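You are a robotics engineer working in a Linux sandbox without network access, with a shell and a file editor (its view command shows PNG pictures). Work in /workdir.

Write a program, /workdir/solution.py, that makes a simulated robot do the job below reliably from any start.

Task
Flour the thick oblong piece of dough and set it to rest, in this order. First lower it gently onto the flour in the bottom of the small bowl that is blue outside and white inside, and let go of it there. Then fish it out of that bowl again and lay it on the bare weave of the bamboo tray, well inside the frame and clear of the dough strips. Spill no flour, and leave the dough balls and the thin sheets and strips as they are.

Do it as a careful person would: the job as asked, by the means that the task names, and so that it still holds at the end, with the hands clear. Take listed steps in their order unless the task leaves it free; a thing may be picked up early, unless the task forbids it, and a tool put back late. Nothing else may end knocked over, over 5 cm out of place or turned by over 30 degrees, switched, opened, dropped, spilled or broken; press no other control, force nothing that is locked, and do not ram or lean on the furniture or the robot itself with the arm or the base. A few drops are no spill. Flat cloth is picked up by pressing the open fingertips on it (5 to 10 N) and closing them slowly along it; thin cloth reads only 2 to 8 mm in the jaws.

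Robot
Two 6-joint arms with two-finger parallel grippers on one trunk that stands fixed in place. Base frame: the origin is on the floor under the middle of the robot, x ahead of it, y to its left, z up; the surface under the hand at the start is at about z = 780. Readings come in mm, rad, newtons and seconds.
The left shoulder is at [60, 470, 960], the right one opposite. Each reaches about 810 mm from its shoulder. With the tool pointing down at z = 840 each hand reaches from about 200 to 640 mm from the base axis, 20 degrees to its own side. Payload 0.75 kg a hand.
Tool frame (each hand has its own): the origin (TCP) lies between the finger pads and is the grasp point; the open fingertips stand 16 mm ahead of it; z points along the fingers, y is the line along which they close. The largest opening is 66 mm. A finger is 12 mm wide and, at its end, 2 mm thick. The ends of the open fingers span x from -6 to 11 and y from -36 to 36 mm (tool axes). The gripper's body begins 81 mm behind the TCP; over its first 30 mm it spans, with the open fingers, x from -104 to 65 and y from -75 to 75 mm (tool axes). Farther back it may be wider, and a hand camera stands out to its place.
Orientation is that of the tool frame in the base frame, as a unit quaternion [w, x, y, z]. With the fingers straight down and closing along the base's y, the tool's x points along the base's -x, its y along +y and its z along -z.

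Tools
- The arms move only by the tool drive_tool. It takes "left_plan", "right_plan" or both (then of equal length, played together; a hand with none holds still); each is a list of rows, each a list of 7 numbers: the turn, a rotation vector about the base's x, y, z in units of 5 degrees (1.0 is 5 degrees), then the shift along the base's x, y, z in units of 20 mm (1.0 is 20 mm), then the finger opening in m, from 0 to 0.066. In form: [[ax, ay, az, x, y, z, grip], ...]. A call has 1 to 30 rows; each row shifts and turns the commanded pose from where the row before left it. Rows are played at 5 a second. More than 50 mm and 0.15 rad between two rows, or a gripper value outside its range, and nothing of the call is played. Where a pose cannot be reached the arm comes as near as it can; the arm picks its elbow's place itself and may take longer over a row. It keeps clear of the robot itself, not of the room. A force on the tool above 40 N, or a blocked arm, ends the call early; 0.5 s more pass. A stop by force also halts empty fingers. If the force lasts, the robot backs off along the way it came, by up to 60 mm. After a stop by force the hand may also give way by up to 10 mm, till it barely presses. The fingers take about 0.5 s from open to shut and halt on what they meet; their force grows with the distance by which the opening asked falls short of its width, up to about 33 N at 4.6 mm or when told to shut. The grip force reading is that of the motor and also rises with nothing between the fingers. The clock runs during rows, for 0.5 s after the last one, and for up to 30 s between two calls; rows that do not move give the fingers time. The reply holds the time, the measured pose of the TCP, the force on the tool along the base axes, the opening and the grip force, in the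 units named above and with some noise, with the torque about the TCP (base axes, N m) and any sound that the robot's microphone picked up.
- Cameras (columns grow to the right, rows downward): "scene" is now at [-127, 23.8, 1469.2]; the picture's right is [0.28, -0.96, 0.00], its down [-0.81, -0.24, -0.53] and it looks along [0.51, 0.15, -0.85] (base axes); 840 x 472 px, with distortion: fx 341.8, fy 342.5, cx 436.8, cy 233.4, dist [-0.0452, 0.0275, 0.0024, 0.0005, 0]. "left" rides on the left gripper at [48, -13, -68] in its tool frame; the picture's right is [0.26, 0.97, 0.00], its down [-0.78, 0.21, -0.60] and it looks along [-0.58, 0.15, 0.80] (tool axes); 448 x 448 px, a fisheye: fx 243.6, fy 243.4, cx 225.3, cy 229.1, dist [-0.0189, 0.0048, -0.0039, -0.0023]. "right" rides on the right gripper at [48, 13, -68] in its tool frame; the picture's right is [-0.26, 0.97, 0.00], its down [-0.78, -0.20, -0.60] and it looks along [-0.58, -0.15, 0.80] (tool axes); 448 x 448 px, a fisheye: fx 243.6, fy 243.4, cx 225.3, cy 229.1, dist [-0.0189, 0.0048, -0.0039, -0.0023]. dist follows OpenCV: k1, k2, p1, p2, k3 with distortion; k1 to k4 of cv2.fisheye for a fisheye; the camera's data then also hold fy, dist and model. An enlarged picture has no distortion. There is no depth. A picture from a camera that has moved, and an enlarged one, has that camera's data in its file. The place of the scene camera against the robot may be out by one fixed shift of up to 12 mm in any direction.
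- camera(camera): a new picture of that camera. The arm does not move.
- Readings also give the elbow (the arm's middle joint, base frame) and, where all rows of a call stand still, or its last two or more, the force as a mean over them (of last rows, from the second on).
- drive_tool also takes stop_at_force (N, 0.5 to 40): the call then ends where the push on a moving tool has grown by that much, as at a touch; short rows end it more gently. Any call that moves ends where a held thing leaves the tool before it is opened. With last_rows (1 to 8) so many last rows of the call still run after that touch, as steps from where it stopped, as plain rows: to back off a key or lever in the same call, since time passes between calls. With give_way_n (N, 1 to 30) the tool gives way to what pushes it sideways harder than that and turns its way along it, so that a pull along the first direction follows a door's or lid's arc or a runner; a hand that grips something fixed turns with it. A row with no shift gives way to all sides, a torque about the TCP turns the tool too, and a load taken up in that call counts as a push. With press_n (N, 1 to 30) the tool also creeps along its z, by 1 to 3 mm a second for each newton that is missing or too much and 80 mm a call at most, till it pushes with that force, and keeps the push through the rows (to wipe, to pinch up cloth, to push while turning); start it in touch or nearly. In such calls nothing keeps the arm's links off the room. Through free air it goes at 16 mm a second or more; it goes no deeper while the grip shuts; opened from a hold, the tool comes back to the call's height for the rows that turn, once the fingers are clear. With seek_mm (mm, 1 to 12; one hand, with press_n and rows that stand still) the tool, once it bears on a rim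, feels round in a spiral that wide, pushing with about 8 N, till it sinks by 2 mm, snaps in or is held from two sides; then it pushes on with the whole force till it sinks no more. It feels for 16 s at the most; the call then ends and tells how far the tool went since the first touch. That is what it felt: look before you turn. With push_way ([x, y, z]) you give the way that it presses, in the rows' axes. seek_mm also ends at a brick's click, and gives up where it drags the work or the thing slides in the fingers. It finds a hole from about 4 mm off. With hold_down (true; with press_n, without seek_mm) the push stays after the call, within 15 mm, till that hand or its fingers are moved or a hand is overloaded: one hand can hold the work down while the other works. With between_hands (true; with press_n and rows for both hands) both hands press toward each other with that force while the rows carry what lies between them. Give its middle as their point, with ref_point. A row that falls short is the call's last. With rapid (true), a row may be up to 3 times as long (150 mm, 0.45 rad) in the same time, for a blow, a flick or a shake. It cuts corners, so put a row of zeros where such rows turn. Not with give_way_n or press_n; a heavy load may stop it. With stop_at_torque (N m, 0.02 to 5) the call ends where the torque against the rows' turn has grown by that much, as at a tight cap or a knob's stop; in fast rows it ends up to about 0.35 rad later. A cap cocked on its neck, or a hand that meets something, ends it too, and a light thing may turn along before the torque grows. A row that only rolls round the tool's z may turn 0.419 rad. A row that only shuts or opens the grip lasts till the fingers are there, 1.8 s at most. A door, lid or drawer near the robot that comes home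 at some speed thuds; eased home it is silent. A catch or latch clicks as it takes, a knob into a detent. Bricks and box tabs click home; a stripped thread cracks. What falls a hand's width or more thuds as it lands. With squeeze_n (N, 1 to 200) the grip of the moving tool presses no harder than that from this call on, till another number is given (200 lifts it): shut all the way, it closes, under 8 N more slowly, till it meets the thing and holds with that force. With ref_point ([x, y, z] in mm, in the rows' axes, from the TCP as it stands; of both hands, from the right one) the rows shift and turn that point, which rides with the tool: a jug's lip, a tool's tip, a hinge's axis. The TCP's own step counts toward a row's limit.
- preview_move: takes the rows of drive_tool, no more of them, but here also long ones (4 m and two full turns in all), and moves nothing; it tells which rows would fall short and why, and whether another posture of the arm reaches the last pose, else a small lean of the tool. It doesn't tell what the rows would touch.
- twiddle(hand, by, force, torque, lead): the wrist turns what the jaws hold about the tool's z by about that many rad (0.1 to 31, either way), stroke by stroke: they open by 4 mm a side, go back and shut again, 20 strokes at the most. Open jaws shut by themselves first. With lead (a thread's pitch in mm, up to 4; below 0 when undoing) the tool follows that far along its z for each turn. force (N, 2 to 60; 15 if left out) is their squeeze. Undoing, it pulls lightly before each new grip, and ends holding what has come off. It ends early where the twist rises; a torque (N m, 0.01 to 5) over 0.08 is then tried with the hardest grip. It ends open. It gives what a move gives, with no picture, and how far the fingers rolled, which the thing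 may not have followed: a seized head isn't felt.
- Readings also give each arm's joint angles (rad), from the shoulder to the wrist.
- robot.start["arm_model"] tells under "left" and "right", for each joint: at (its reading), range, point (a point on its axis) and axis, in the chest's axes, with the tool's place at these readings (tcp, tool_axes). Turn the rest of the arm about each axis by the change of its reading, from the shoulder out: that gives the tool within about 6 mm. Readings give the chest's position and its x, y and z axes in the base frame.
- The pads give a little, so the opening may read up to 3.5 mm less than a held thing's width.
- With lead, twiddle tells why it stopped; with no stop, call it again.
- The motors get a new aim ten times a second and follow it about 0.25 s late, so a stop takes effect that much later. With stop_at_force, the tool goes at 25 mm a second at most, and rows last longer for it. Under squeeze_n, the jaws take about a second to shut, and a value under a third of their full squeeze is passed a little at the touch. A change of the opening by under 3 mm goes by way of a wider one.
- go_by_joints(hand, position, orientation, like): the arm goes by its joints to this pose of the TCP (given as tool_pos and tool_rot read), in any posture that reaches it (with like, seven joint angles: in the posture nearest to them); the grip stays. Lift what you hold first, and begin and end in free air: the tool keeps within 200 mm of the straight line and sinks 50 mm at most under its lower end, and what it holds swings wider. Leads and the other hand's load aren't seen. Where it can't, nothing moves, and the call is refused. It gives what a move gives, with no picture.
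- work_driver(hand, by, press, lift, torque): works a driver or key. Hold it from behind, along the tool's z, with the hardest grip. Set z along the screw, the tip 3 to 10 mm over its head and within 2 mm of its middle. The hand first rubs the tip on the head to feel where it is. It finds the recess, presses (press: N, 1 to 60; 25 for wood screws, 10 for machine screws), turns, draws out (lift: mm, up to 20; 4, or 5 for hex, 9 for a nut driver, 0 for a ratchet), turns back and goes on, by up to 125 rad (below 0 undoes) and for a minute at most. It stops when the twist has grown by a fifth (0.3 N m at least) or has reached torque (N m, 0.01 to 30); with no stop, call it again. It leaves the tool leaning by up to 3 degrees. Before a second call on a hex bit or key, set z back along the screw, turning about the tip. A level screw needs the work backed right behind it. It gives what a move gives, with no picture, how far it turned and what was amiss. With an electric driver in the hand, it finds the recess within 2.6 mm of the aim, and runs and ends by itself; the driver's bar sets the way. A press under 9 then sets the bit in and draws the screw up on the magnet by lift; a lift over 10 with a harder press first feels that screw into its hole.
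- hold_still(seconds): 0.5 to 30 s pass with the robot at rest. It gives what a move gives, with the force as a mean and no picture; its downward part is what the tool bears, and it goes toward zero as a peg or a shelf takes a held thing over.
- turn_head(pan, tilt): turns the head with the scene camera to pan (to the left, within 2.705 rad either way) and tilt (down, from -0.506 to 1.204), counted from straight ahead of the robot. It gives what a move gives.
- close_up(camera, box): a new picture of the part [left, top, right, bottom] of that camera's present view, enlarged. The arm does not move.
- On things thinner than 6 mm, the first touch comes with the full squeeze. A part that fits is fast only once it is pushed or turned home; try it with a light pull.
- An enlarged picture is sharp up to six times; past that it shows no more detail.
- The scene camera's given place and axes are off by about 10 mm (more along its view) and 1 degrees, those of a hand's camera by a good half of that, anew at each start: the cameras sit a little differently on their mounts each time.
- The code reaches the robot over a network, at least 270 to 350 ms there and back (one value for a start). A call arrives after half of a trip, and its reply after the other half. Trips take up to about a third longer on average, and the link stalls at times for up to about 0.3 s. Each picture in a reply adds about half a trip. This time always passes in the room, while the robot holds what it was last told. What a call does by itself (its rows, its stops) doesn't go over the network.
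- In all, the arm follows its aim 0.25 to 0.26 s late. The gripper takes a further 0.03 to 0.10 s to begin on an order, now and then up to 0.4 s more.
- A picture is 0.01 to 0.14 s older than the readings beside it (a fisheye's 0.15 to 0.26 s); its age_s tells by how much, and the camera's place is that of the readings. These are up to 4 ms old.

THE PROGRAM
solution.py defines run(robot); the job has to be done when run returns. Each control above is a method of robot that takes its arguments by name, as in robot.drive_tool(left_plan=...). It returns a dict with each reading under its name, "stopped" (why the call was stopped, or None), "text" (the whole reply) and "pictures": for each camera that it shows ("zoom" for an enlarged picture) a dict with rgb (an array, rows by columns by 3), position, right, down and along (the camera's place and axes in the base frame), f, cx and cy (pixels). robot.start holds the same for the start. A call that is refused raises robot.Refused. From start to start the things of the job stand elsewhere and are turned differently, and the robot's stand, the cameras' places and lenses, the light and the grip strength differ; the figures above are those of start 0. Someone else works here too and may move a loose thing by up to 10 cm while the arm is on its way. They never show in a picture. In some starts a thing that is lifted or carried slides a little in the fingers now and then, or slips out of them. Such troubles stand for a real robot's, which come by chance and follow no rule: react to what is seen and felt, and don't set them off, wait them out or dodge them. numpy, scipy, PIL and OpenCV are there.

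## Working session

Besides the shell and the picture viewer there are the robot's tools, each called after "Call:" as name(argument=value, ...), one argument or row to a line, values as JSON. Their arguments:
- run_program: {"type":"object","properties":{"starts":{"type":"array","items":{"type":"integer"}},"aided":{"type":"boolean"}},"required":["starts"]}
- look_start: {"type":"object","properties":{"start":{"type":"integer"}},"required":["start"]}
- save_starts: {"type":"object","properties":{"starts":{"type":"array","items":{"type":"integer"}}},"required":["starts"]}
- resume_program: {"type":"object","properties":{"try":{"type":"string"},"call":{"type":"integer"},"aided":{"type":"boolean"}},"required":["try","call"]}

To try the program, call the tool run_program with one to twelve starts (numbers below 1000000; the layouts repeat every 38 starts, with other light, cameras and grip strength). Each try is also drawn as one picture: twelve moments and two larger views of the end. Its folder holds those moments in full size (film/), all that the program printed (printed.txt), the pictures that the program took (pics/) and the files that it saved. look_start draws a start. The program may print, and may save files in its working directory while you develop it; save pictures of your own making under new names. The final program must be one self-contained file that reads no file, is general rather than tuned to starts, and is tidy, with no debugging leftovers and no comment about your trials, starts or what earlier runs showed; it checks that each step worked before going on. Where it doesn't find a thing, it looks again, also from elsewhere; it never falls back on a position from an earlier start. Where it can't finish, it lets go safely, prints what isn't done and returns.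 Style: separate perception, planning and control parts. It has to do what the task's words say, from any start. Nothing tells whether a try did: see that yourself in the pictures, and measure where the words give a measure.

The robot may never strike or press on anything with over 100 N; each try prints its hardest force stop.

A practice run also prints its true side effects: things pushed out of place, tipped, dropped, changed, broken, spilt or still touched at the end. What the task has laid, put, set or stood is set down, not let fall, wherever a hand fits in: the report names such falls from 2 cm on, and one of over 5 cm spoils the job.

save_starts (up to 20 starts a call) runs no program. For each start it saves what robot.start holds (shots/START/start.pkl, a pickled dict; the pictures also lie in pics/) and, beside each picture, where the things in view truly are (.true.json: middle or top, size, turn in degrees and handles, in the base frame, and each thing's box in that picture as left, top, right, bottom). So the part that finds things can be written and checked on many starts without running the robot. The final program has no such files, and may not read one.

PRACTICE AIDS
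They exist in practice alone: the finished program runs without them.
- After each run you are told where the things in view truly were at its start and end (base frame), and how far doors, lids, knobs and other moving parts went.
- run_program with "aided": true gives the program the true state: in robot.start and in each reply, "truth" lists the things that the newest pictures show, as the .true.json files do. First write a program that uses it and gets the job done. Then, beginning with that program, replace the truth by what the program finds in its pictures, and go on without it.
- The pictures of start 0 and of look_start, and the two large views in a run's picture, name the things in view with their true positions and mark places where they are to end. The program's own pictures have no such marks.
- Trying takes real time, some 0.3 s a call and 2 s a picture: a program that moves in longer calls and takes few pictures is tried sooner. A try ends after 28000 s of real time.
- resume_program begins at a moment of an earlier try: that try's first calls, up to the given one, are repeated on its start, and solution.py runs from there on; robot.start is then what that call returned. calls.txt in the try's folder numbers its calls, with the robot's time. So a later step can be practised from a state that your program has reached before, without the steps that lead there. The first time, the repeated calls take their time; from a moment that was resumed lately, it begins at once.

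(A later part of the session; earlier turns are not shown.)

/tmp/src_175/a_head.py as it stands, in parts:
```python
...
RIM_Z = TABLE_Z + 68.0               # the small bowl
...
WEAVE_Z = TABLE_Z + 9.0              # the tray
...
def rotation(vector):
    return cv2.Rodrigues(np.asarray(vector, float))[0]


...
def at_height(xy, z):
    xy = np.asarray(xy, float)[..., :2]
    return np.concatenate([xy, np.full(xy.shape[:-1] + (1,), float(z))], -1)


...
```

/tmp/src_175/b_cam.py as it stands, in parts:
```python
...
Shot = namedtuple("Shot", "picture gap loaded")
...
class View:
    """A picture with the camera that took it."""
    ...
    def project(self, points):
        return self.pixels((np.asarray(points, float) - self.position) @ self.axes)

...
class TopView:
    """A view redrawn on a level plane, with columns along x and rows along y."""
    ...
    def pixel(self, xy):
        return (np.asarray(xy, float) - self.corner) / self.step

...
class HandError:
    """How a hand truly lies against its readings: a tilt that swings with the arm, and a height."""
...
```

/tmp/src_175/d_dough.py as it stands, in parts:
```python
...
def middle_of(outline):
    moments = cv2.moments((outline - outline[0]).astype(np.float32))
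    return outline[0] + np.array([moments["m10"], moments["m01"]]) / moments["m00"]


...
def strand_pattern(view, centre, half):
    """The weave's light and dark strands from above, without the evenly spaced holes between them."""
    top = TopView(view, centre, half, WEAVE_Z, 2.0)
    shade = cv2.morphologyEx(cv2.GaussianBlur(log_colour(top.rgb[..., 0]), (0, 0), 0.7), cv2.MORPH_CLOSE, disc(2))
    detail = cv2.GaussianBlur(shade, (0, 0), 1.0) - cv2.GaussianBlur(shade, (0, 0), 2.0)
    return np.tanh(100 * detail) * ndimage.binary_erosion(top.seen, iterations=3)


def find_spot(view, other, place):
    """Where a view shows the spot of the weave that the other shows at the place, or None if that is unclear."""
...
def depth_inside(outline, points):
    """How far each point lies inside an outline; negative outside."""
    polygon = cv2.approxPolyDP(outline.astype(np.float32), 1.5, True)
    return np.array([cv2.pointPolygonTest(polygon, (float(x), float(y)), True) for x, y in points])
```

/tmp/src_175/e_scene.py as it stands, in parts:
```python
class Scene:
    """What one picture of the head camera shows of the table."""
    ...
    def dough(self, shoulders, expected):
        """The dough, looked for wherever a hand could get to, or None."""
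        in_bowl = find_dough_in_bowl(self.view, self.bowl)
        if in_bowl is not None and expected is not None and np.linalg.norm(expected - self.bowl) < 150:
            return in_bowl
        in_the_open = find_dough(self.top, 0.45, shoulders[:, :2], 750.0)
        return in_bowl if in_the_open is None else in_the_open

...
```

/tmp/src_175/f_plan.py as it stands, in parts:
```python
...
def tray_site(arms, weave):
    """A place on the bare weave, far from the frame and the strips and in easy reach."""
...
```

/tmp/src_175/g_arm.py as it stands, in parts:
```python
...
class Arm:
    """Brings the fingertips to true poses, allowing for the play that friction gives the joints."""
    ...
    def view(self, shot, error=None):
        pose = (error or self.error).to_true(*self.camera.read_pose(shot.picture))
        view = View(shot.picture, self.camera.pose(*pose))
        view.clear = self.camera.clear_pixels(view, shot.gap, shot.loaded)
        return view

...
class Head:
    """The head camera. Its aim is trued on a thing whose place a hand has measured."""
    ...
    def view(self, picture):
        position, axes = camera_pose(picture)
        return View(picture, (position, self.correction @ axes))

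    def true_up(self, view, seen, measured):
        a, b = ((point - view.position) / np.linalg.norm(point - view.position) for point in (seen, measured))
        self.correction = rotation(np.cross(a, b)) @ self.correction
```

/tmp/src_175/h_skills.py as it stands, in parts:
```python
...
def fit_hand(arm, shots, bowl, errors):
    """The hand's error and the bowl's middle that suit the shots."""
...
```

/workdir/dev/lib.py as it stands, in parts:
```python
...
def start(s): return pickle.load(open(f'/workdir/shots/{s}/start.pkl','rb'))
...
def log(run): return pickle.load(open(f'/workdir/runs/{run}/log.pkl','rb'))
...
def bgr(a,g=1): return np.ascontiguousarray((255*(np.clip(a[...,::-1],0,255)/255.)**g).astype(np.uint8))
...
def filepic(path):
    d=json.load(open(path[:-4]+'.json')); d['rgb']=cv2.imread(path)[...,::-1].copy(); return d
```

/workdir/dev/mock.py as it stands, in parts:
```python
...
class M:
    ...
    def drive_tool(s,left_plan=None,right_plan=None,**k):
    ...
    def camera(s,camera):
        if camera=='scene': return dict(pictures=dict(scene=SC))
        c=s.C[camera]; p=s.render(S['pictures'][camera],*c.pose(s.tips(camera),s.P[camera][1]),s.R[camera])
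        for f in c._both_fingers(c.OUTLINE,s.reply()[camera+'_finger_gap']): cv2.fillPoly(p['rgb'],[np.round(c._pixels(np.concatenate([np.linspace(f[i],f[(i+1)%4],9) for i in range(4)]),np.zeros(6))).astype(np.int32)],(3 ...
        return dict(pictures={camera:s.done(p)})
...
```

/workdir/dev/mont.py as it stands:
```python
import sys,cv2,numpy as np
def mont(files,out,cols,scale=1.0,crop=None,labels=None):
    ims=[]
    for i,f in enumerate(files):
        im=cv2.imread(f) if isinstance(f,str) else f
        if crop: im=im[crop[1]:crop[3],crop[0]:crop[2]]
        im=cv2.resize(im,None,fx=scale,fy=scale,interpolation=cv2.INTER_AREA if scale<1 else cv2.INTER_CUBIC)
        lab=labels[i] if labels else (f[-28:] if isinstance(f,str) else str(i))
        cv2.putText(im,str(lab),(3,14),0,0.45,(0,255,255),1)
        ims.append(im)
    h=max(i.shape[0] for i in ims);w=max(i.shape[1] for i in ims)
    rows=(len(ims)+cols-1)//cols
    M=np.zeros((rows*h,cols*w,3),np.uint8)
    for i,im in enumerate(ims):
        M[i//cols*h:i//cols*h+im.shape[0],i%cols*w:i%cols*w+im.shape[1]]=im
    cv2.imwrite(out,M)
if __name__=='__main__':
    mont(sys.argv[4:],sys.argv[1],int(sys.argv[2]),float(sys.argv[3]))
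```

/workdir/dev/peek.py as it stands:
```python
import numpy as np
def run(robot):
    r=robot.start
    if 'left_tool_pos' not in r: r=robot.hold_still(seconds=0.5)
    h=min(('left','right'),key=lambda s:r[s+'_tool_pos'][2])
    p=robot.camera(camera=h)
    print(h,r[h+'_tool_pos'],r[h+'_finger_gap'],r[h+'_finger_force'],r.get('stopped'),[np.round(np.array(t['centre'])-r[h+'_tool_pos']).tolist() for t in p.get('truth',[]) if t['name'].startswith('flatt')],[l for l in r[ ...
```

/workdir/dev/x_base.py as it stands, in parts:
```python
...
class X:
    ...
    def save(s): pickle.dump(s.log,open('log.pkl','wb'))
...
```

```bash
cd /workdir/dev; cat > ts.py <<'E'
"""tray-site check on final builds: planned site (green), hand's picture and the end"""
from lib import *
def prep(d):
    s=int(d.split('start')[-1]); lk=type('L',(),{})(); st=dict(start(s%38))
    st['pictures']={c:filepic(f'{d}/pics/000_{c}.png') for c in('left','right')}; lk.readings=start(s%38)
    arms=[Arm(lk,h) for h in('left','right')]; arm=arms[0]; arm.camera.lens=View(st['pictures']['left'])
    P=sorted(glob.glob(d+'/pics/*.png'))
    Z=[f for f in P if 'zoom' in f and json.load(open(f[:-4]+'.json'))['position'][2]>1300]
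    Lf=[f for f in P if 'left' in f][1:]
    head=Head(None); sc=Scene(head.view(filepic(Z[-3])))
    guesses = [HandError(arm.shoulder, (roll, pitch, 0.0, 0.0)) for roll in (0, -4, 4) for pitch in (0, -4, 4, -8, 8)]
    arm.error,bowl=fit_hand(arm,[Shot(filepic(f),g,False) for f,g in zip(Lf,(44,22,66,36))],sc.bowl,guesses)
    head.true_up(sc.view,at_height(sc.bowl,RIM_Z),at_height(bowl,RIM_Z)); sc=Scene(head.view(filepic(Z[-3])))
    v=arm.view(Shot(filepic([f for f in Lf if f>Z[-3]][0]),66,False))
    end=Scene(head.view(filepic(Z[-1]))); dg=end.dough(np.array([a.shoulder for a in arms]),None)
    return arms,sc,v,end,dg
if __name__=='__main__':
  ims=[]
  for d in sys.argv[1:]:
    arms,sc,v,end,dg=prep(d); site=tray_site(arms,sc.weave); spot=find_spot(v,sc.view,site.place)
    print(d[-4:],'site',site.place,'spot',None if spot is None else spot-site.place,'end-site',middle_of(dg.outline)-site.place,'tilt',np.degrees(arms[0].error.tilt))
    row=[]
    for vv,pt in((end.view,site.place),(v,spot)):
        t=TopView(vv,site.place,160,WEAVE_Z,.8); im=bgr(t.rgb)
        if pt is not None: cv2.circle(im,tuple(t.pixel(pt).astype(int)),5,(255,0,0),2)
        row.append(im)
    ims.append(np.vstack(row))
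  cv2.imwrite('/tmp/m.png',np.hstack(ims[:3]))
E
python ts.py ../runs/177_start1179 ../runs/177_start1183 ../runs/176_start1174
```

```text
1179 site [648.13 386.89] spot [-18.  -6.] end-site [  7.84 -25.55] tilt [-2.46 -0.03  2.01]
1183 site [665.97 360.27] spot [12.  4.] end-site [  2.43 -27.54] tilt [-0.54  1.79  0.39]
1174 site [644.41 348.76] spot [26. 12.] end-site [-27.34  -0.97] tilt [ 4.31  1.91 -3.92]
```

View /tmp/m.png

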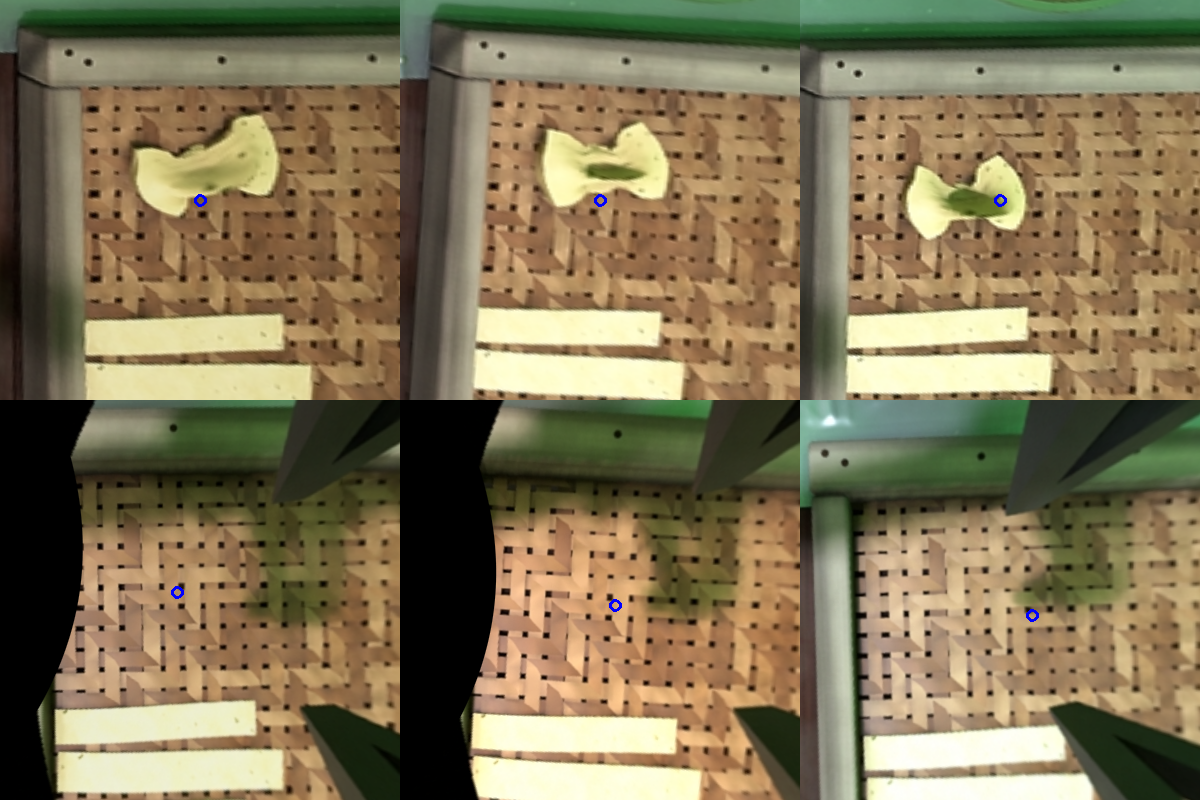

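```bash
cd /workdir/dev; cat > ts2.py <<'E'
from ts import *
from multiprocessing import Pool
def pnp(v,hv,place,spot):
    """tilt of the hand's view about the fingertips that best aligns the weave"""
    ref=strand_pattern(hv,place,150.)
    def cost(x):
        w=copy(v); R=rotation(np.radians(x[:3])); c=at_height(spot,WEAVE_Z)
        w.position=c+R@(v.position-c)+x[3:]*2; w.axes=R@v.axes
        return -np.mean(cv2.GaussianBlur(strand_pattern(w,spot,150.),(0,0),1)*ref)
    best=min((np.array([0,0,a,0,0,z]) for a in(-6,-4,-2,0,2,4,6) for z in(-8,-6,-4,-2,0,2,4,6,8)),key=cost)
    f=minimize(cost,best,method='Nelder-Mead',options=dict(initial_simplex=np.vstack([best,best+np.eye(6)*[3,3,1,1,1,2]]),maxfev=350))
    return f.x,f.fun
from copy import copy
def one(d):
    arms,sc,v,end,dg=prep(d); site=tray_site(arms,sc.weave); spot=find_spot(v,sc.view,site.place)
    if spot is None: print(d,'no spot'); return
    x,f=pnp(v,sc.view,site.place,spot)
    return [int(d[-4:]),*site.place,*(spot-site.place),*(middle_of(dg.outline)-site.place),*np.degrees(arms[0].error.tilt),*x[:3],f*100,depth_inside(end.weave,dg.outline).min()]
if __name__=='__main__':
    cv2.setNumThreads(1)
    D=[d for n in sys.argv[1:] for d in sorted(glob.glob(f'/workdir/runs/{n}_start*')) if '174_start1149' not in d]
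    A=np.array([r for r in Pool().map(one,D) if r]); np.save('/tmp/ts2.npy',A); np.set_printoptions(precision=1)
    print(A[np.argsort(A[:,6])][[0,1,2,3,4,5,-3,-2,-1]]); print('mean',A.mean(0)); print('sd',A.std(0))
    np.set_printoptions(precision=2); print(np.corrcoef(A.T)[5:7])
E
time python ts2.py 174 175 176 177
```

```text
[[1143.   609.7  473.3   12.    20.    17.4  -28.5    2.1    0.7   -1.    -0.6   -0.     0.2  -29.6   54.6]
 [1183.   666.   360.3   12.     4.     2.4  -27.5   -0.5    1.8    0.4    1.1    0.2    0.2  -24.1   25.8]
 [1179.   648.1  386.9  -18.    -6.     7.8  -25.6   -2.5   -0.     2.     1.9   -2.4    0.7  -22.4   22. ]
 [1177.   685.3  462.3  -10.     2.    13.8  -21.9   -1.6   -0.2    4.3   -0.    -1.1   -1.1  -24.    52.9]
 [1142.   662.1  407.7    4.    14.     9.5  -20.7    3.4    1.2   -1.7   -1.1   -0.2    0.3  -26.    75.2]
 [1176.   659.4  430.1   20.     8.     7.8  -20.5    1.     1.3   -0.6    0.7   -1.     1.2  -24.8   50. ]
 [1146.   661.9  466.8    8.     6.     1.2    7.9   -0.6   -0.     2.7   -0.2    1.4   -0.3  -27.3   84. ]
 [1167.   590.7  433.8   -6.     4.    14.5    8.     1.4   -0.8   -8.     0.7   -0.6    0.7  -23.4   80.6]
 [1180.   656.6  403.9   16.    16.    13.4    8.8    3.8    0.6   -2.    -0.4    1.2    0.9  -27.6   78.8]]
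mean [1164.3  653.2  434.     5.3    7.    10.2   -5.3    0.3    0.3   -0.4    0.2   -0.3    0.3  -25.9   63.9]
sd [13.7 25.2 45.4 10.  10.1  7.9 10.   2.5  1.3  2.5  0.8  0.8  0.9  2.5 16.3]
[[-0.08 -0.18  0.35 -0.13  0.19  1.    0.07  0.17 -0.02 -0.07  0.02 -0.07 -0.07 -0.32  0.2 ]
 [-0.15 -0.22 -0.03  0.06 -0.12  0.07  1.    0.15 -0.27 -0.24  0.08  0.26  0.18 -0.02  0.29]]
real	2m45.902s
user	5m19.784s
sys	0m1.915s
```

```bash
cd /workdir; sed -n '103,122p' runs/177_start1183/calls.txt | tr '\n' ';'; echo; sed -n '97,110p' runs/177_start1179/calls.txt | tr '\n' ';'; echo; grep -v '^$' runs/171_start1135/printed.txt | tail -22 | cut -c1-170; cd dev; python - <<'E'
from lib import *
ims=[]
for r,a,b in(('177_start1179','122','136'),('177_start1183','135','150')):
    for n in (a,b):
        v=View(filepic(f'/workdir/runs/{r}/pics/{n}_zoom.png')); c=v.project([650,370,850]).astype(int)
        ims.append(cv2.resize(bgr(v.rgb[max(0,c[1]-90):c[1]+90,c[0]-90:c[0]+90]),(330,330)))
cv2.imwrite('/tmp/m.png',np.hstack(ims))
E
```

```text
103 180.6 s drive_tool;104 181.7 s drive_tool;105 183.8 s drive_tool;106 185.2 s drive_tool;107 189.3 s drive_tool;108 192.4 s drive_tool;109 192.8 s close_up;110 195.0 s drive_tool;111 196.2 s drive_tool;112 197.5 s drive_tool;113 198.8 s drive_tool;114 200.0 s drive_tool;115 201.3 s drive_tool;116 202.3 s drive_tool;117 203.4 s drive_tool;118 207.8 s drive_tool;119 210.7 s drive_tool;120 212.4 s drive_tool;121 215.6 s drive_tool;122 216.0 s close_up;
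97 186.7 s drive_tool;98 187.1 s close_up;99 189.5 s drive_tool;100 190.8 s drive_tool;101 192.1 s drive_tool;102 193.4 s drive_tool;103 194.5 s drive_tool;104 195.5 s drive_tool;105 196.6 s drive_tool;106 200.8 s drive_tool;107 203.7 s drive_tool;108 205.1 s drive_tool;109 208.3 s drive_tool;110 208.8 s close_up;
    yaw_for 0
    detour [369. 327.]
[135] t247 l [368.7 325.7 881.5] err [-0.3 -1.3  7.5] rot [ 0.3 -0.8 -0.2] hd 155 lean 1 F [14. -7. -3.] gap 4.8 3.3
[136] t251 l [660.5 471.2 861.7] err [ -0.8  -0.6 -12.3] rot [-0.4 -2.1  0. ] hd -180 lean 7 F [-30.   0.  -3.] gap 4.8 2.8
[137] pic ['zoom']
    lies_as_before True
[138] t253 l [663.9 472.  815.5] err [2.6 0.3 2.5] rot [ 0.6 -1.2  0.2] hd -180 lean 6 F [-10.   1.   4.] gap 4.8 2.8
[139] t254 sink [4.] [665.2 472.  812.6] F [-0.  1.  6.] gap 4.8 2.7
[140] t256 sink [4.] [665.3 471.8 808.1] F [7. 0. 5.] gap 4.8 2.7
[141] t257 sink [4.] [664.8 471.9 804.2] F [-3. -0.  5.] gap 4.8 2.9
[142] t258 sink [4.] [665.9 471.7 801.5] F [3. 1. 5.] gap 4.8 2.9
[143] t260 sink [4.] [666.5 471.7 799.2] F [4. 0. 7.] gap 4.8 2.8
[144] t260 sink [2.2] [666.  471.7 797. ] F [10.  0.  7.] gap 4.8 2.9
[145] t262 _relax [] [663.5 471.6 796.3] F [-10.  -0.   1.] gap 4.4 3.2
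[146] t266 let_go [66.] [662.8 471.5 795.1] F [-5. -1.  1.] gap 65.5 0.0
[147] t269 l [664.4 471.8 866.5] err [ 1.6  0.2 -7.5] rot [ 0.3 -1.6 -0.3] hd 180 lean 8 F [ 7.  0. -7.] gap 65.5 0.1
[148] t270 l [667.8 471.7 910.5] err [ 3.4 -0.1  2.5] rot [ 0.2 -3.7  0.1] hd 180 lean 11 F [18.  1. -4.] gap 65.5 0.0
[149] t273 l [ 302.7  560.6 1061.9] err [ 2.6  0.6 21.9] rot [ 0.2 -2.1 -0. ] hd 180 lean 2 F [11.  3.  4.] gap 65.5 0.0
[150] pic ['zoom']
    site_at Site(place=array([687.5, 481.8]), z=789.0, in_bowl=False, crease=None)
    plan_grasp [687.5 481. ] yaw 0 w 38.0 mid [687.5 481.8] area 5322
Done: the floured dough rests on the tray's bare weave.
```

View /tmp/m.png

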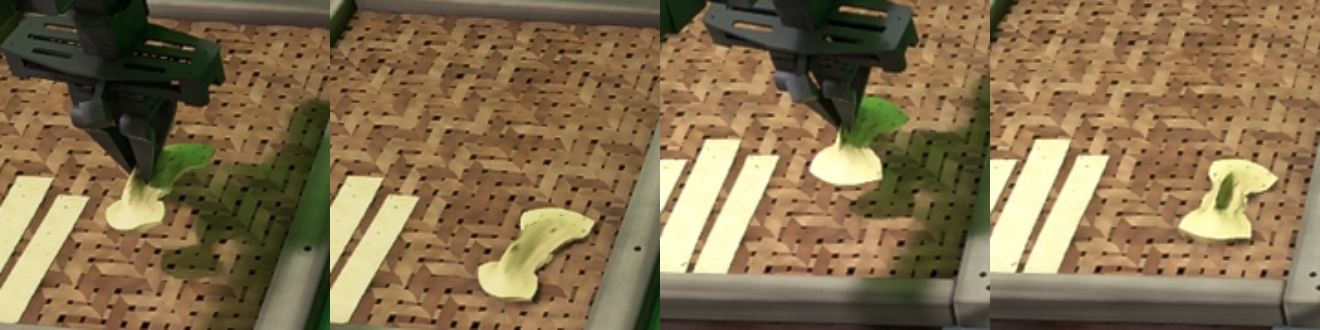

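```bash
cd /workdir; cat > solution.py <<'E'
import numpy as np
def run(robot):
    def show(r):
        p=robot.camera(camera='left')
        print(r['left_tool_pos'],r['left_finger_gap'],[t['centre'] for t in p.get('truth',[]) if t['name'].startswith('flatt')])
    r=robot.start; show(r)
    G=np.linspace(r['left_finger_gap'],66,18)[1:]
    for a,b in((0,3),(3,6),(6,10),(10,17)):
        show(robot.drive_tool(left_plan=[[0]*6+[g/1000] for g in G[a:b]],squeeze_n=200))
    show(robot.drive_tool(left_plan=[[0]*5+[.4,.066]]*5))
E
```

```text
(no output)
```

Call:
resume_program(
  try="177_start1183",
  call=117,
  aided=true,
)

```text
start 1183: the program ran to its end; ended at 217 s after 11 calls; force stops 0; side effects: none; picture: runs/178_start1183/film.png
truly, at the start (base frame, mm): flattened dough piece middle [477.0, -215.0, 784.0]; cereal bowl middle [325.0, -41.0, 814.0], turned -148.0 degrees; bamboo tray middle [775.0, 445.0, 796.0], turned 93.0 degrees; purple spatula middle [572.0, -296.0, 784.0], turned -151.0 degrees; floury dough bowl middle [658.0, 58.0, 827.0], turned -90.0 degrees; dough lump middle [666.0, 74.0, 827.0]
truly, at the end (base frame, mm): flattened dough piece middle [667.0, 339.0, 795.0]; cereal bowl middle [325.0, -41.0, 814.0], turned -148.0 degrees; bamboo tray middle [775.0, 445.0, 796.0], turned 93.0 degrees; rested dough strip middle [640.0, 464.0, 791.0], its own corners [[720.0, 453.0, 790.0], [718.0, 480.0, 791.0], [561.0, 474.0, 791.0], [562.0, 448.0, 791.0]], 100% lying open; rested dough strip middle [649.0, 503.0, 791.0], its own corners [[739.0, 493.0, 790.0], [736.0, 524.0, 791.0], [560.0, 511.0, 791.0], [562.0, 480.0, 791.0]], 100% lying open; rested dough strip middle [632.0, 540.0, 791.0],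 its own corners [[707.0, 530.0, 791.0], [705.0, 556.0, 790.0], [557.0, 549.0, 790.0], [559.0, 523.0, 790.0]], 100% lying open; rested dough strip middle [641.0, 578.0, 791.0], its own corners [[724.0, 565.0, 791.0], [723.0, 594.0, 791.0], [557.0, 591.0, 790.0], [558.0, 562.0, 791.0]], 100% lying open; dough lump middle [666.0, 74.0, 827.0]; floury dough bowl middle [658.0, 58.0, 827.0], turned -90.0 degrees; dough ball middle [847.0, 105.0, 797.0]; pasta machine crank middle [553.0, -495.0, 871.0], turned to -0.0 degrees (shut 0.0, open 360.0); dough ball middle [903.0, 111.0, 796.0]; left wide noodle roller middle [613.0, -599.0, 887.0], turned to 0.0 degrees (shut 0.0, open 360.0); right wide noodle roller middle [612.0, -616.0, 887.0], turned to 0.0 degrees (shut 0.0, open 360.0); plain roller middle [616.0, -548.0, 880.0], turned to -0.0 degrees (shut 0.0, open 360.0); left fine noodle roller middle [611.0, -635.0, 887.0], turned to 0.0 degrees (shut 0.0, open 360.0)
truly, parts that move: pasta machine crank turns from 0 (shut) to 360 (open) degrees: -0 at the start, -0 to -0 on the way, -0 at the end; left wide noodle roller turns from 0 (shut) to 360 (open) degrees: 0 at the start, 0 to 0 on the way, 0 at the end; right wide noodle roller turns from 0 (shut) to 360 (open) degrees: 0 at the start, 0 to 0 on the way, 0 at the end; plain roller turns from 0 (shut) to 360 (open) degrees: -0 at the start, -0 to -0 on the way, -0 at the end; left fine noodle roller turns from 0 (shut) to 360 (open) degrees: 0 at the start, 0 to 0 on the way, 0 at the end; right fine noodle roller turns from 0 (shut) to 360 (open) degrees: 0 at the start, 0 to 0 on the way, 0 at the end
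[675.3, 361.5, 811.0] 4.6 [[674.0, 360.0, 795.0]]
[675.2, 361.5, 811.8] 15.2 [[674.0, 360.0, 795.0]]
[675.3, 361.7, 812.3] 25.9 [[674.0, 357.0, 795.0]]
[676.1, 361.7, 812.7] 41.0 [[672.0, 350.0, 795.0]]
[676.0, 361.9, 812.8] 65.9 [[671.0, 339.0, 795.0]]
[668.2, 363.5, 826.0] 65.9 [[667.0, 339.0, 795.0]]
```

```bash
cd /workdir; cp /tmp/final_175.py solution.py; cat > dev/rv.py <<'E'
import cv2,glob,sys,numpy as np
rows=[]
for n in sys.argv[1:]:
    P=[p for p in sorted(glob.glob(f'/workdir/runs/{n}_*/pics/*.png')) if '000_' not in p.split('/')[-1] and 'scene' not in p]
    ims=[cv2.resize(cv2.imread(p)[130:330,120:340] if 'zoom' not in p else cv2.imread(p),(220,200)) for p in P]
    ims+=[np.zeros_like(ims[0])]*(-len(ims)%6)
    rows+=[np.hstack(ims[i:i+6]) for i in range(0,len(ims),6)]
cv2.imwrite('/tmp/m.png',np.vstack(rows))
E
python dev/rv.py 178
```

```text
(no output)
```

View /tmp/m.png

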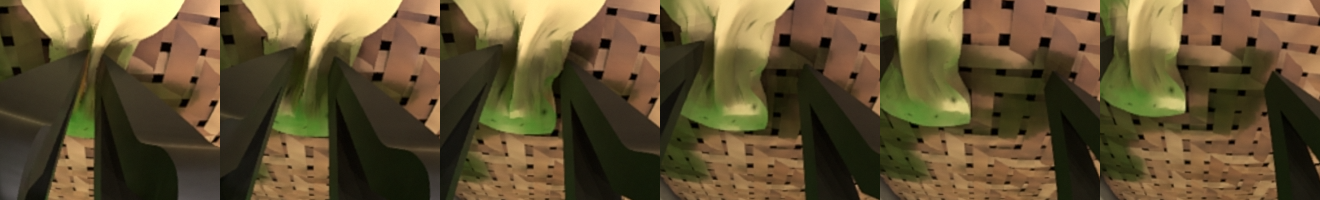

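```bash
cd /workdir; cp dev/peek.py solution.py
```

```text
(no output)
```

Call:
resume_program(
  try="177_start1178",
  call=130,
  aided=true,
)

```text
start 1178: the program ran to its end; ended at 223 s after 1 calls; force stops 0; side effects: dough piece is still touched; picture: runs/179_start1178/film.png
truly, at the start (base frame, mm): flattened dough piece middle [427.0, -165.0, 784.0]; cereal bowl middle [283.0, 183.0, 814.0], turned -112.0 degrees; bamboo tray middle [730.0, 472.0, 796.0], turned -90.0 degrees; floury dough bowl middle [608.0, 108.0, 827.0], turned -90.0 degrees; dough lump middle [616.0, 124.0, 827.0]; purple spatula middle [522.0, -246.0, 784.0], turned -151.0 degrees
truly, at the end (base frame, mm): flattened dough piece middle [283.0, 181.0, 804.0]; cereal bowl middle [283.0, 183.0, 814.0], turned -112.0 degrees; bamboo tray middle [730.0, 472.0, 796.0], turned -90.0 degrees; pasta machine crank middle [503.0, -445.0, 871.0], turned to -0.0 degrees (shut 0.0, open 360.0); left fine noodle roller middle [561.0, -585.0, 887.0], turned to 0.0 degrees (shut 0.0, open 360.0); right wide noodle roller middle [562.0, -567.0, 887.0], turned to 0.0 degrees (shut 0.0, open 360.0); right fine noodle roller middle [560.0, -602.0, 887.0], turned to 0.0 degrees (shut 0.0, open 360.0); left wide noodle roller middle [563.0, -550.0, 887.0], turned to 0.0 degrees (shut 0.0, open 360.0); plain roller middle [566.0, -498.0, 880.0], turned to -0.0 degrees (shut 0.0, open 360.0); floury dough bowl middle [608.0, 108.0, 827.0], turned -90.0 degrees; dough lump middle [616.0, 124.0, 827.0]; thickness dial middle [668.0, -486.0, 880.0], turned to 45.0 degrees (shut 0.0, open 270.0)
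truly, parts that move: pasta machine crank turns from 0 (shut) to 360 (open) degrees: -0 at the start, -0 to -0 on the way, -0 at the end; right wide noodle roller turns from 0 (shut) to 360 (open) degrees: 0 at the start, 0 to 0 on the way, 0 at the end; right fine noodle roller turns from 0 (shut) to 360 (open) degrees: 0 at the start, 0 to 0 on the way, 0 at the end; plain roller turns from 0 (shut) to 360 (open) degrees: -0 at the start, -0 to -0 on the way, -0 at the end; thickness dial turns from 0 (shut) to 270 (open) degrees: 45 at the start, 45 to 45 on the way, 45 at the end; left fine noodle roller turns from 0 (shut) to 360 (open) degrees: 0 at the start, 0 to 0 on the way, 0 at the end; left wide noodle roller turns from 0 (shut) to 360 (open) degrees: 0 at the start, 0 to 0 on the way, 0 at the end
left [283.9, 174.5, 814.5] 4.7 1.0 None [[-1.0, 6.0, -10.0]] []
```

Call:
resume_program(
  try="177_start1178",
  call=126,
  aided=true,
)

```text
start 1178: the program ran to its end; ended at 217 s after 1 calls; force stops 0; side effects: dough piece is still touched; picture: runs/180_start1178/film.png
truly, at the start (base frame, mm): flattened dough piece middle [427.0, -165.0, 784.0]; cereal bowl middle [283.0, 183.0, 814.0], turned -112.0 degrees; bamboo tray middle [730.0, 472.0, 796.0], turned -90.0 degrees; floury dough bowl middle [608.0, 108.0, 827.0], turned -90.0 degrees; dough lump middle [616.0, 124.0, 827.0]; purple spatula middle [522.0, -246.0, 784.0], turned -151.0 degrees
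truly, at the end (base frame, mm): flattened dough piece middle [283.0, 181.0, 803.0]; cereal bowl middle [283.0, 183.0, 814.0], turned -112.0 degrees; bamboo tray middle [730.0, 472.0, 796.0], turned -90.0 degrees; pasta machine crank middle [503.0, -445.0, 871.0], turned to -0.0 degrees (shut 0.0, open 360.0); left fine noodle roller middle [561.0, -585.0, 887.0], turned to 0.0 degrees (shut 0.0, open 360.0); right wide noodle roller middle [562.0, -567.0, 887.0], turned to 0.0 degrees (shut 0.0, open 360.0); right fine noodle roller middle [560.0, -602.0, 887.0], turned to 0.0 degrees (shut 0.0, open 360.0); left wide noodle roller middle [563.0, -550.0, 887.0], turned to 0.0 degrees (shut 0.0, open 360.0); plain roller middle [566.0, -498.0, 880.0], turned to -0.0 degrees (shut 0.0, open 360.0); floury dough bowl middle [608.0, 108.0, 827.0], turned -90.0 degrees; dough lump middle [616.0, 124.0, 827.0]; thickness dial middle [668.0, -486.0, 880.0], turned to 45.0 degrees (shut 0.0, open 270.0)
truly, parts that move: pasta machine crank turns from 0 (shut) to 360 (open) degrees: -0 at the start, -0 to -0 on the way, -0 at the end; right wide noodle roller turns from 0 (shut) to 360 (open) degrees: 0 at the start, 0 to 0 on the way, 0 at the end; right fine noodle roller turns from 0 (shut) to 360 (open) degrees: 0 at the start, 0 to 0 on the way, 0 at the end; plain roller turns from 0 (shut) to 360 (open) degrees: -0 at the start, -0 to -0 on the way, -0 at the end; thickness dial turns from 0 (shut) to 270 (open) degrees: 45 at the start, 45 to 45 on the way, 45 at the end; left fine noodle roller turns from 0 (shut) to 360 (open) degrees: 0 at the start, 0 to 0 on the way, 0 at the end; left wide noodle roller turns from 0 (shut) to 360 (open) degrees: 0 at the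 start, 0 to 0 on the way, 0 at the end
left [284.0, 174.4, 814.6] 8.5 1.0 None [[-1.0, 7.0, -12.0]] []
```

Call:
resume_program(
  try="177_start1178",
  call=135,
  aided=true,
)

```text
start 1178: the program ran to its end; ended at 230 s after 1 calls; force stops 0; side effects: dough piece is still touched; picture: runs/181_start1178/film.png
truly, at the start (base frame, mm): flattened dough piece middle [427.0, -165.0, 784.0]; cereal bowl middle [283.0, 183.0, 814.0], turned -112.0 degrees; bamboo tray middle [730.0, 472.0, 796.0], turned -90.0 degrees; floury dough bowl middle [608.0, 108.0, 827.0], turned -90.0 degrees; dough lump middle [616.0, 124.0, 827.0]; purple spatula middle [522.0, -246.0, 784.0], turned -151.0 degrees
truly, at the end (base frame, mm): flattened dough piece middle [283.0, 181.0, 804.0]; cereal bowl middle [283.0, 183.0, 814.0], turned -112.0 degrees; bamboo tray middle [730.0, 472.0, 796.0], turned -90.0 degrees; pasta machine crank middle [503.0, -445.0, 871.0], turned to -0.0 degrees (shut 0.0, open 360.0); left fine noodle roller middle [561.0, -585.0, 887.0], turned to 0.0 degrees (shut 0.0, open 360.0); right wide noodle roller middle [562.0, -567.0, 887.0], turned to 0.0 degrees (shut 0.0, open 360.0); right fine noodle roller middle [560.0, -602.0, 887.0], turned to 0.0 degrees (shut 0.0, open 360.0); left wide noodle roller middle [563.0, -550.0, 887.0], turned to 0.0 degrees (shut 0.0, open 360.0); plain roller middle [566.0, -498.0, 880.0], turned to -0.0 degrees (shut 0.0, open 360.0); floury dough bowl middle [608.0, 108.0, 827.0], turned -90.0 degrees; dough lump middle [616.0, 124.0, 827.0]; thickness dial middle [668.0, -486.0, 880.0], turned to 45.0 degrees (shut 0.0, open 270.0)
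truly, parts that move: pasta machine crank turns from 0 (shut) to 360 (open) degrees: -0 at the start, -0 to -0 on the way, -0 at the end; left fine noodle roller turns from 0 (shut) to 360 (open) degrees: 0 at the start, 0 to 0 on the way, 0 at the end; right wide noodle roller turns from 0 (shut) to 360 (open) degrees: 0 at the start, 0 to 0 on the way, 0 at the end; right fine noodle roller turns from 0 (shut) to 360 (open) degrees: 0 at the start, 0 to 0 on the way, 0 at the end; left wide noodle roller turns from 0 (shut) to 360 (open) degrees: 0 at the start, 0 to 0 on the way, 0 at the end; plain roller turns from 0 (shut) to 360 (open) degrees: -0 at the start, -0 to -0 on the way, -0 at the end; thickness dial turns from 0 (shut) to 270 (open) degrees: 45 at the start, 45 to 45 on the way, 45 at the end
left [283.6, 174.7, 814.2] 4.1 1.1 None [[-1.0, 6.0, -10.0]] []
```

```bash
cd /workdir; cp /tmp/final_175.py solution.py; python - <<'E'
import cv2,glob,numpy as np
ims=[cv2.resize(cv2.imread(sorted(glob.glob(f'runs/{n}_*/pics/*left.png'))[-1])[80:330,100:350],(420,420)) for n in (180,179,181)]
cv2.imwrite('/tmp/m.png',np.hstack(ims))
E
```

```text
(no output)
```

View /tmp/m.png

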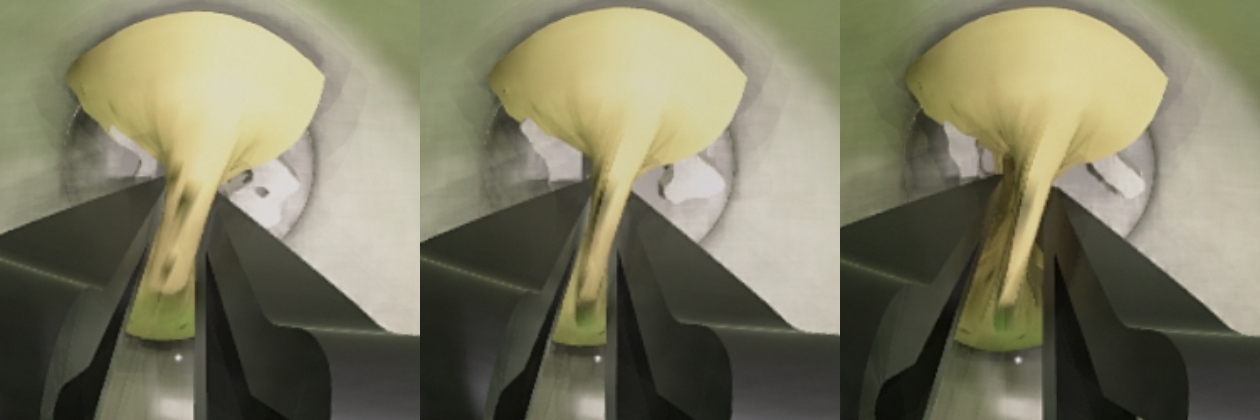

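```bash
cd /workdir; cp dev/peek.py solution.py
```

```text
(no output)
```

Call:
resume_program(
  try="177_start1178",
  call=137,
  aided=true,
)

```text
start 1178: the program ran to its end; ended at 234 s after 1 calls; force stops 0; side effects: dough piece is still touched; something was spilt; picture: runs/182_start1178/film.png
truly, at the start (base frame, mm): flattened dough piece middle [427.0, -165.0, 784.0]; cereal bowl middle [283.0, 183.0, 814.0], turned -112.0 degrees; bamboo tray middle [730.0, 472.0, 796.0], turned -90.0 degrees; floury dough bowl middle [608.0, 108.0, 827.0], turned -90.0 degrees; dough lump middle [616.0, 124.0, 827.0]; purple spatula middle [522.0, -246.0, 784.0], turned -151.0 degrees
truly, at the end (base frame, mm): flattened dough piece middle [284.0, 180.0, 876.0]; cereal bowl middle [283.0, 183.0, 814.0], turned -112.0 degrees; bamboo tray middle [730.0, 472.0, 796.0], turned -90.0 degrees; pasta machine crank middle [503.0, -445.0, 871.0], turned to -0.0 degrees (shut 0.0, open 360.0); left fine noodle roller middle [561.0, -585.0, 887.0], turned to 0.0 degrees (shut 0.0, open 360.0); right wide noodle roller middle [562.0, -567.0, 887.0], turned to 0.0 degrees (shut 0.0, open 360.0); right fine noodle roller middle [560.0, -602.0, 887.0], turned to 0.0 degrees (shut 0.0, open 360.0); left wide noodle roller middle [563.0, -550.0, 887.0], turned to 0.0 degrees (shut 0.0, open 360.0); plain roller middle [566.0, -498.0, 880.0], turned to -0.0 degrees (shut 0.0, open 360.0); floury dough bowl middle [608.0, 108.0, 827.0], turned -90.0 degrees; dough lump middle [616.0, 124.0, 827.0]; thickness dial middle [668.0, -486.0, 880.0], turned to 45.0 degrees (shut 0.0, open 270.0)
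truly, parts that move: pasta machine crank turns from 0 (shut) to 360 (open) degrees: -0 at the start, -0 to -0 on the way, -0 at the end; left fine noodle roller turns from 0 (shut) to 360 (open) degrees: 0 at the start, 0 to 0 on the way, 0 at the end; right wide noodle roller turns from 0 (shut) to 360 (open) degrees: 0 at the start, 0 to 0 on the way, 0 at the end; right fine noodle roller turns from 0 (shut) to 360 (open) degrees: 0 at the start, 0 to 0 on the way, 0 at the end; left wide noodle roller turns from 0 (shut) to 360 (open) degrees: 0 at the start, 0 to 0 on the way, 0 at the end; plain roller turns from 0 (shut) to 360 (open) degrees: -0 at the start, -0 to -0 on the way, -0 at the end; thickness dial turns from 0 (shut) to 270 (open) degrees: 45 at the start, 45 to 45 on the way, 45 at the end
left [284.4, 173.6, 887.9] 3.1 2.1 None [[-0.0, 6.0, -12.0]] []
```

```bash
cd /workdir; cp /tmp/final_175.py solution.py; cd dev; python - <<'E'
from lib import *
ims=[cv2.resize(cv2.imread(sorted(glob.glob(f'../runs/182_*/pics/*left.png'))[-1]),(400,400))]
T=[]
for n in('131','168','182'):
    v=View(filepic(f'/workdir/runs/177_start1178/pics/{n}_zoom.png')); T.append(TopView(v,(480,250),400,785,2.).rgb)
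for t in T[1:]: ims.append(bgr(np.clip((t-T[0])*4+t*.3,0,255)))
cv2.imwrite('/tmp/m.png',np.hstack(ims))
E
```

```text
(no output)
```

View /tmp/m.png

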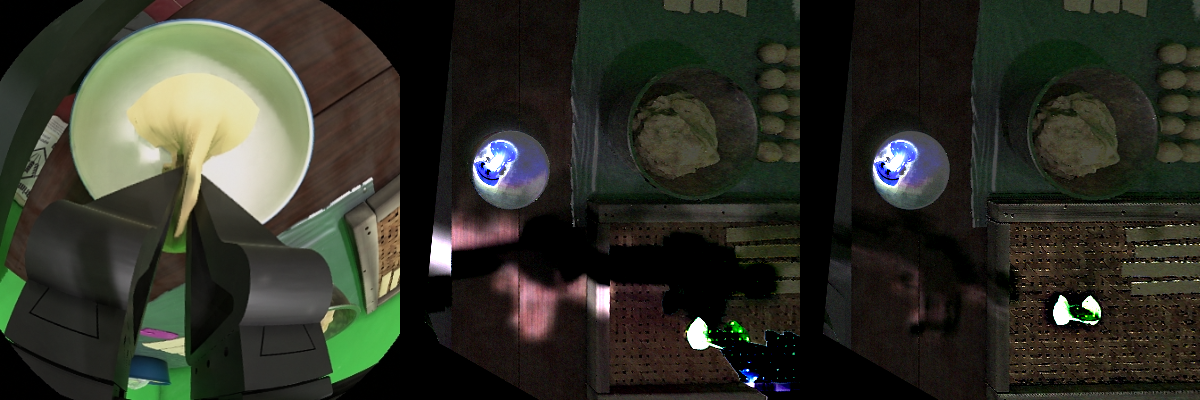

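```bash
cd /workdir/dev; cat > sq2.py <<'E'
import glob,sys,numpy as np
for n in sys.argv[1:]:
    for d in sorted(glob.glob(f'../runs/{n}_start*')):
        C=[l.split() for l in open(d+'/calls.txt') if l.split() and l.split()[0].isdigit()]
        t=np.array([float(c[1]) for c in C]); nm=[c[3] for c in C]; dt=np.diff(t,prepend=0)
        Z=[i for i,x in enumerate(nm) if x=='close_up']
        seg=range(Z[-3]+1,Z[-2])
        if sum(nm[i]=='hold_still' for i in seg)>=2: print(d[-4:],' '.join('H' if nm[i]=='hold_still' else '%d'%round(dt[i]*10) for i in seg))
E
python sq2.py 174 175 176 177; python - <<'E'
from lib import *
for d in sorted(glob.glob('/workdir/runs/1[67][15]_start*/log.pkl')):
    L=pickle.load(open(d,'rb')); Z=[i for i,x in enumerate(L) if x[0]=='close_up']
    if len(Z)<4: continue
    o=[]
    for n,k,r in L[Z[-3]+1:Z[-2]]:
        if n=='drive_tool' and k['left_plan'][-1][6]<.0087: o.append('%s%.1f/%.1f%s'%('^' if len(k['left_plan'])>1 else '*' if k['left_plan'][-1][6]<.002 else '',r['left_finger_gap'],r['left_finger_force'],'!' if r['stopped'] else ''))
    print(d[-12:-8],' '.join(o))
E
```

```text
1143 20 18 17 17 13 13 13 11 10 21 16 18 18 15 10 14 H 11 17 H 22 16 24 37
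1153 21 19 19 13 13 14 12 13 13 14 11 10 21 11 16 19 11 11 14 H 13 12 H 23 17 37 39
1157 20 19 12 13 12 12 11 10 21 15 16 16 H H 10 10 23 14 44 34
1160 20 20 15 14 14 13 13 13 13 11 24 18 20 11 12 H 11 12 11 12 H 23 16 38 32
1178 18 18 13 12 12 13 10 11 20 15 13 17 H 15 10 20 H 10 14 H 28 15 27 34
1183 20 16 19 16 13 13 13 13 12 13 12 12 20 11 12 13 H H 11 11 21 14 41 31
1059 11.5/0.1 5.5/5.1 5.5/4.1 5.7/1.1! ^4.6/1.8 ^4.6/1.6 ^4.6/1.8 ^4.6/2.3
1064 8.8/1.4 5.8/1.4! 4.8/2.5 4.8/3.2 ^4.8/2.2 ^4.8/2.7 ^4.8/2.9 ^4.8/2.6
1070 8.5/1.7 5.6/3.2 5.6/3.0 5.5/2.7 ^5.5/2.3 ^5.5/2.9 ^5.5/3.3 ^5.5/3.4
1078 8.5/0.2 5.2/1.1! 4.9/2.0 4.9/1.9 ^4.9/2.0 ^4.9/1.6 ^4.9/1.9 ^5.0/2.1
1083 8.8/1.4 5.2/2.9 5.2/3.0 5.2/3.1 ^5.2/2.4 ^5.2/2.5 ^5.3/2.5 ^5.3/2.4
1088 9.1/0.4 5.4/1.2! 4.7/1.6 4.7/2.0 ^4.7/1.6 ^4.8/1.2 ^4.9/2.4 ^4.9/1.9! ^4.9/1.3
1089 9.4/0.2 1.8/24.6 4.7/1.2 4.7/1.5 ^4.7/1.1 ^4.8/1.6 ^4.8/1.7 ^4.8/1.9
1097 9.3/0.0 4.9/1.2 4.9/1.5 4.9/1.7 ^4.9/2.1 ^4.9/1.8 ^4.9/1.0 ^4.9/1.8
1101 9.4/0.0 4.7/5.1 5.1/1.3! 4.9/1.5 ^4.9/1.6 ^4.6/2.0 ^4.6/2.0 ^4.6/2.1! ^4.5/1.9
1102 7.5/2.4 5.4/3.0 5.4/3.0 5.4/3.3 ^5.4/2.7 ^5.4/2.7 ^5.4/3.3 ^5.4/3.0
1105 8.3/0.3 5.3/1.0! 4.1/2.7 4.1/2.8 ^4.1/3.3 ^4.1/2.9 ^4.1/2.8 ^4.1/2.5
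1108 9.4/0.0 2.9/21.1 4.7/2.9 4.7/2.7 ^4.7/2.7 ^4.7/1.8 ^4.9/2.0 ^4.9/2.3
1035 8.6/2.0 4.9/2.5! 4.9/2.2 4.9/2.1 ^4.9/2.0 ^4.9/2.3 ^4.8/2.2 ^4.8/2.3
1039 7.5/3.1 6.1/0.5! 4.3/2.4 4.3/2.7 ^4.3/2.4 ^4.3/2.3 ^4.3/2.8 ^4.3/2.4
1058 8.3/0.8 5.0/2.9 5.0/2.6 5.0/2.6 ^4.9/3.1 ^4.9/3.0 ^4.9/2.8 ^4.9/3.0
1101 8.2/0.3 1.7/24.5 4.9/1.4 4.9/2.1 ^5.0/1.5 ^5.0/1.6 ^5.0/2.0 ^5.0/2.1
1126 7.8/0.5 5.3/2.9 5.3/2.3 5.3/2.8 ^5.2/2.6 ^5.2/2.4 ^5.2/2.8 ^5.2/2.4
1127 8.0/0.6 4.9/2.0 4.4/1.8! 4.5/1.6 ^4.5/1.6 ^4.5/1.9 ^4.5/1.9 ^4.5/1.5
1128 9.0/1.0 6.4/2.7! 6.4/3.0 6.4/3.1 ^6.4/2.5 ^6.4/2.8 ^6.4/2.8 ^6.4/2.3
1135 9.3/0.3 4.8/7.6 4.8/2.6! 4.8/2.9 ^4.8/3.2 ^4.8/3.2 ^4.8/3.3 ^4.8/2.8
1139 8.8/0.3 4.3/0.8 4.6/1.3 4.6/1.9 ^4.7/1.5 ^4.7/1.6 ^4.7/2.0 ^4.7/1.6
1140 7.7/0.0 5.0/1.9 5.0/2.0 5.0/2.4 ^5.0/2.2 ^5.0/2.4 ^5.0/2.0 ^5.0/2.1
t323 7.5/1.6 5.1/2.1 5.1/2.0 5.1/2.5 ^5.1/2.4 ^5.1/2.2 ^5.1/2.0 ^5.1/2.5
t370 8.8/3.2 5.4/5.9 4.9/5.1 5.4/0.8! ^5.2/1.2 ^5.2/2.4 ^5.2/1.8 ^5.2/2.3
```

```bash
cd /workdir; grep -l "lost the dough" runs/1[3-7]*/printed.txt | tr '\n' ' '; ls -d runs/1[4-6]* | sed 's/runs.//' | awk -F_ '{c[$1]++; s[$1]=$2} END{for(k in c) if(c[k]==1) printf "%s:%s ",k,substr(s[k],6)}' | tr ' ' '\n' | sort | tr '\n' ' '; echo; cat dev/hx.py | head -30; diff <(sed -n '/def _squeeze/,/def let_go/p' runs/158_start1069/solution.py) <(sed -n '/def _squeeze/,/def let_go/p' solution.py); grep -n "PINCH_GAP =\|CLOSING_SQUEEZE =" runs/158_start1069/solution.py
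```

```text
runs/135_start1027/printed.txt runs/135_start1035/printed.txt 140:1027 141:1027 143:1039 144:1039 145:1039 146:1039 147:1039 148:1039 149:1027 150:1027 152:1035 153:1035 154:1035 155:1035 156:1035 159:1070 160:1064 161:1059 162:1070 163:1064 164:1059 166:1101 167:1101 168:1101 169:1101 
"""hx.py side 'pinch code' : pinch variant, then lift and swing, with truth"""
import sys
open('/workdir/solution.py','w').write('''
import numpy as np
def run(robot):
    side=%r; now={}; out=[]
    def show(t,r): now.update(r); out.append(f"{t}:{r[side+'_finger_gap']}/{r[side+'_finger_force']}"+('STOP' if r['stopped'] else '')); return r[side+'_finger_force']
    def j(gs,sq=None,d=(0,0,0)):
        k={} if sq is None else dict(squeeze_n=sq); now['g']=gs[-1]
        return show(f'j{gs[-1]:.1f}' if not any(d) else 'mv',robot.drive_tool(**{side+'_plan':[[0,0,0]+[x/20/len(gs) for x in d]+[g/1000] for g in gs]},**k))
    def ramp(g): return j(list(np.linspace(38,g,int((38-g)/3.6)+1)[1:]),200)
    def h(s=.5): return show('h',robot.hold_still(seconds=s))
    def pic():
        r=robot.camera(camera=side)
        out.append(f"z{now[side+'_tool_pos'][2]-16:.0f}"+str([np.round(np.array(t['centre'])-now[side+'_tool_pos']).astype(int).tolist() for t in r.get('truth',[]) if t['name'].startswith('flatt')][0]))
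    %s
    pic(); g=now['g']
    j([g]*7,d=(0,0,48)); j([g]*3,d=(0,0,30)); pic()
    s=1 if side=='left' else -1
    for _ in range(3):
        j([g]*6,d=(0,150*s,0)); j([g]*6,d=(0,-150*s,0))
    pic(); print(' '.join(out))
'''%(sys.argv[1],sys.argv[2]))
13,20c13,16
<     def _hold(self, gap):
<         if self._squeeze(gap) < self.FIRM_HOLD:
<             self._squeeze(self.LEAST_GAP)
< 
<     def grip(self, gap):
<         """Slides the fingers together to the gap and holds the fold that this raises."""
<         self._work_jaws(gap)
<         self._hold(self.HOLDING_GAP)
---
>     def grip(self, sliding_gap, holding_gap):
>         """Slides the fingers together, which raises a fold, and holds that."""
>         self._work_jaws(sliding_gap)
>         self._squeeze(holding_gap)
23c19
<         """Closes on a standing fold by steps, so as not to jolt it, and holds it."""
---
>         """Closes on a standing fold by steps, so as not to jolt it, and more closely if the hold is weak."""
26c22,23
<         self._hold(self.PINCH_GAP)
---
>         if self._squeeze(self.PINCH_GAP) < self.FIRM_HOLD:
>             self._squeeze(self.PINCH_GAP - self.LEAST_STEP)
773:    CLOSING_SQUEEZE = 4.0
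777:    PINCH_GAP = 4.5
```

```bash
cd /workdir; python dev/hx.py left 'j([4.5]*3,d=(0,0,26)); pic(); j([1.4],4); j([1.4]); j([1.4],2)'
```

```text
(no output)
```

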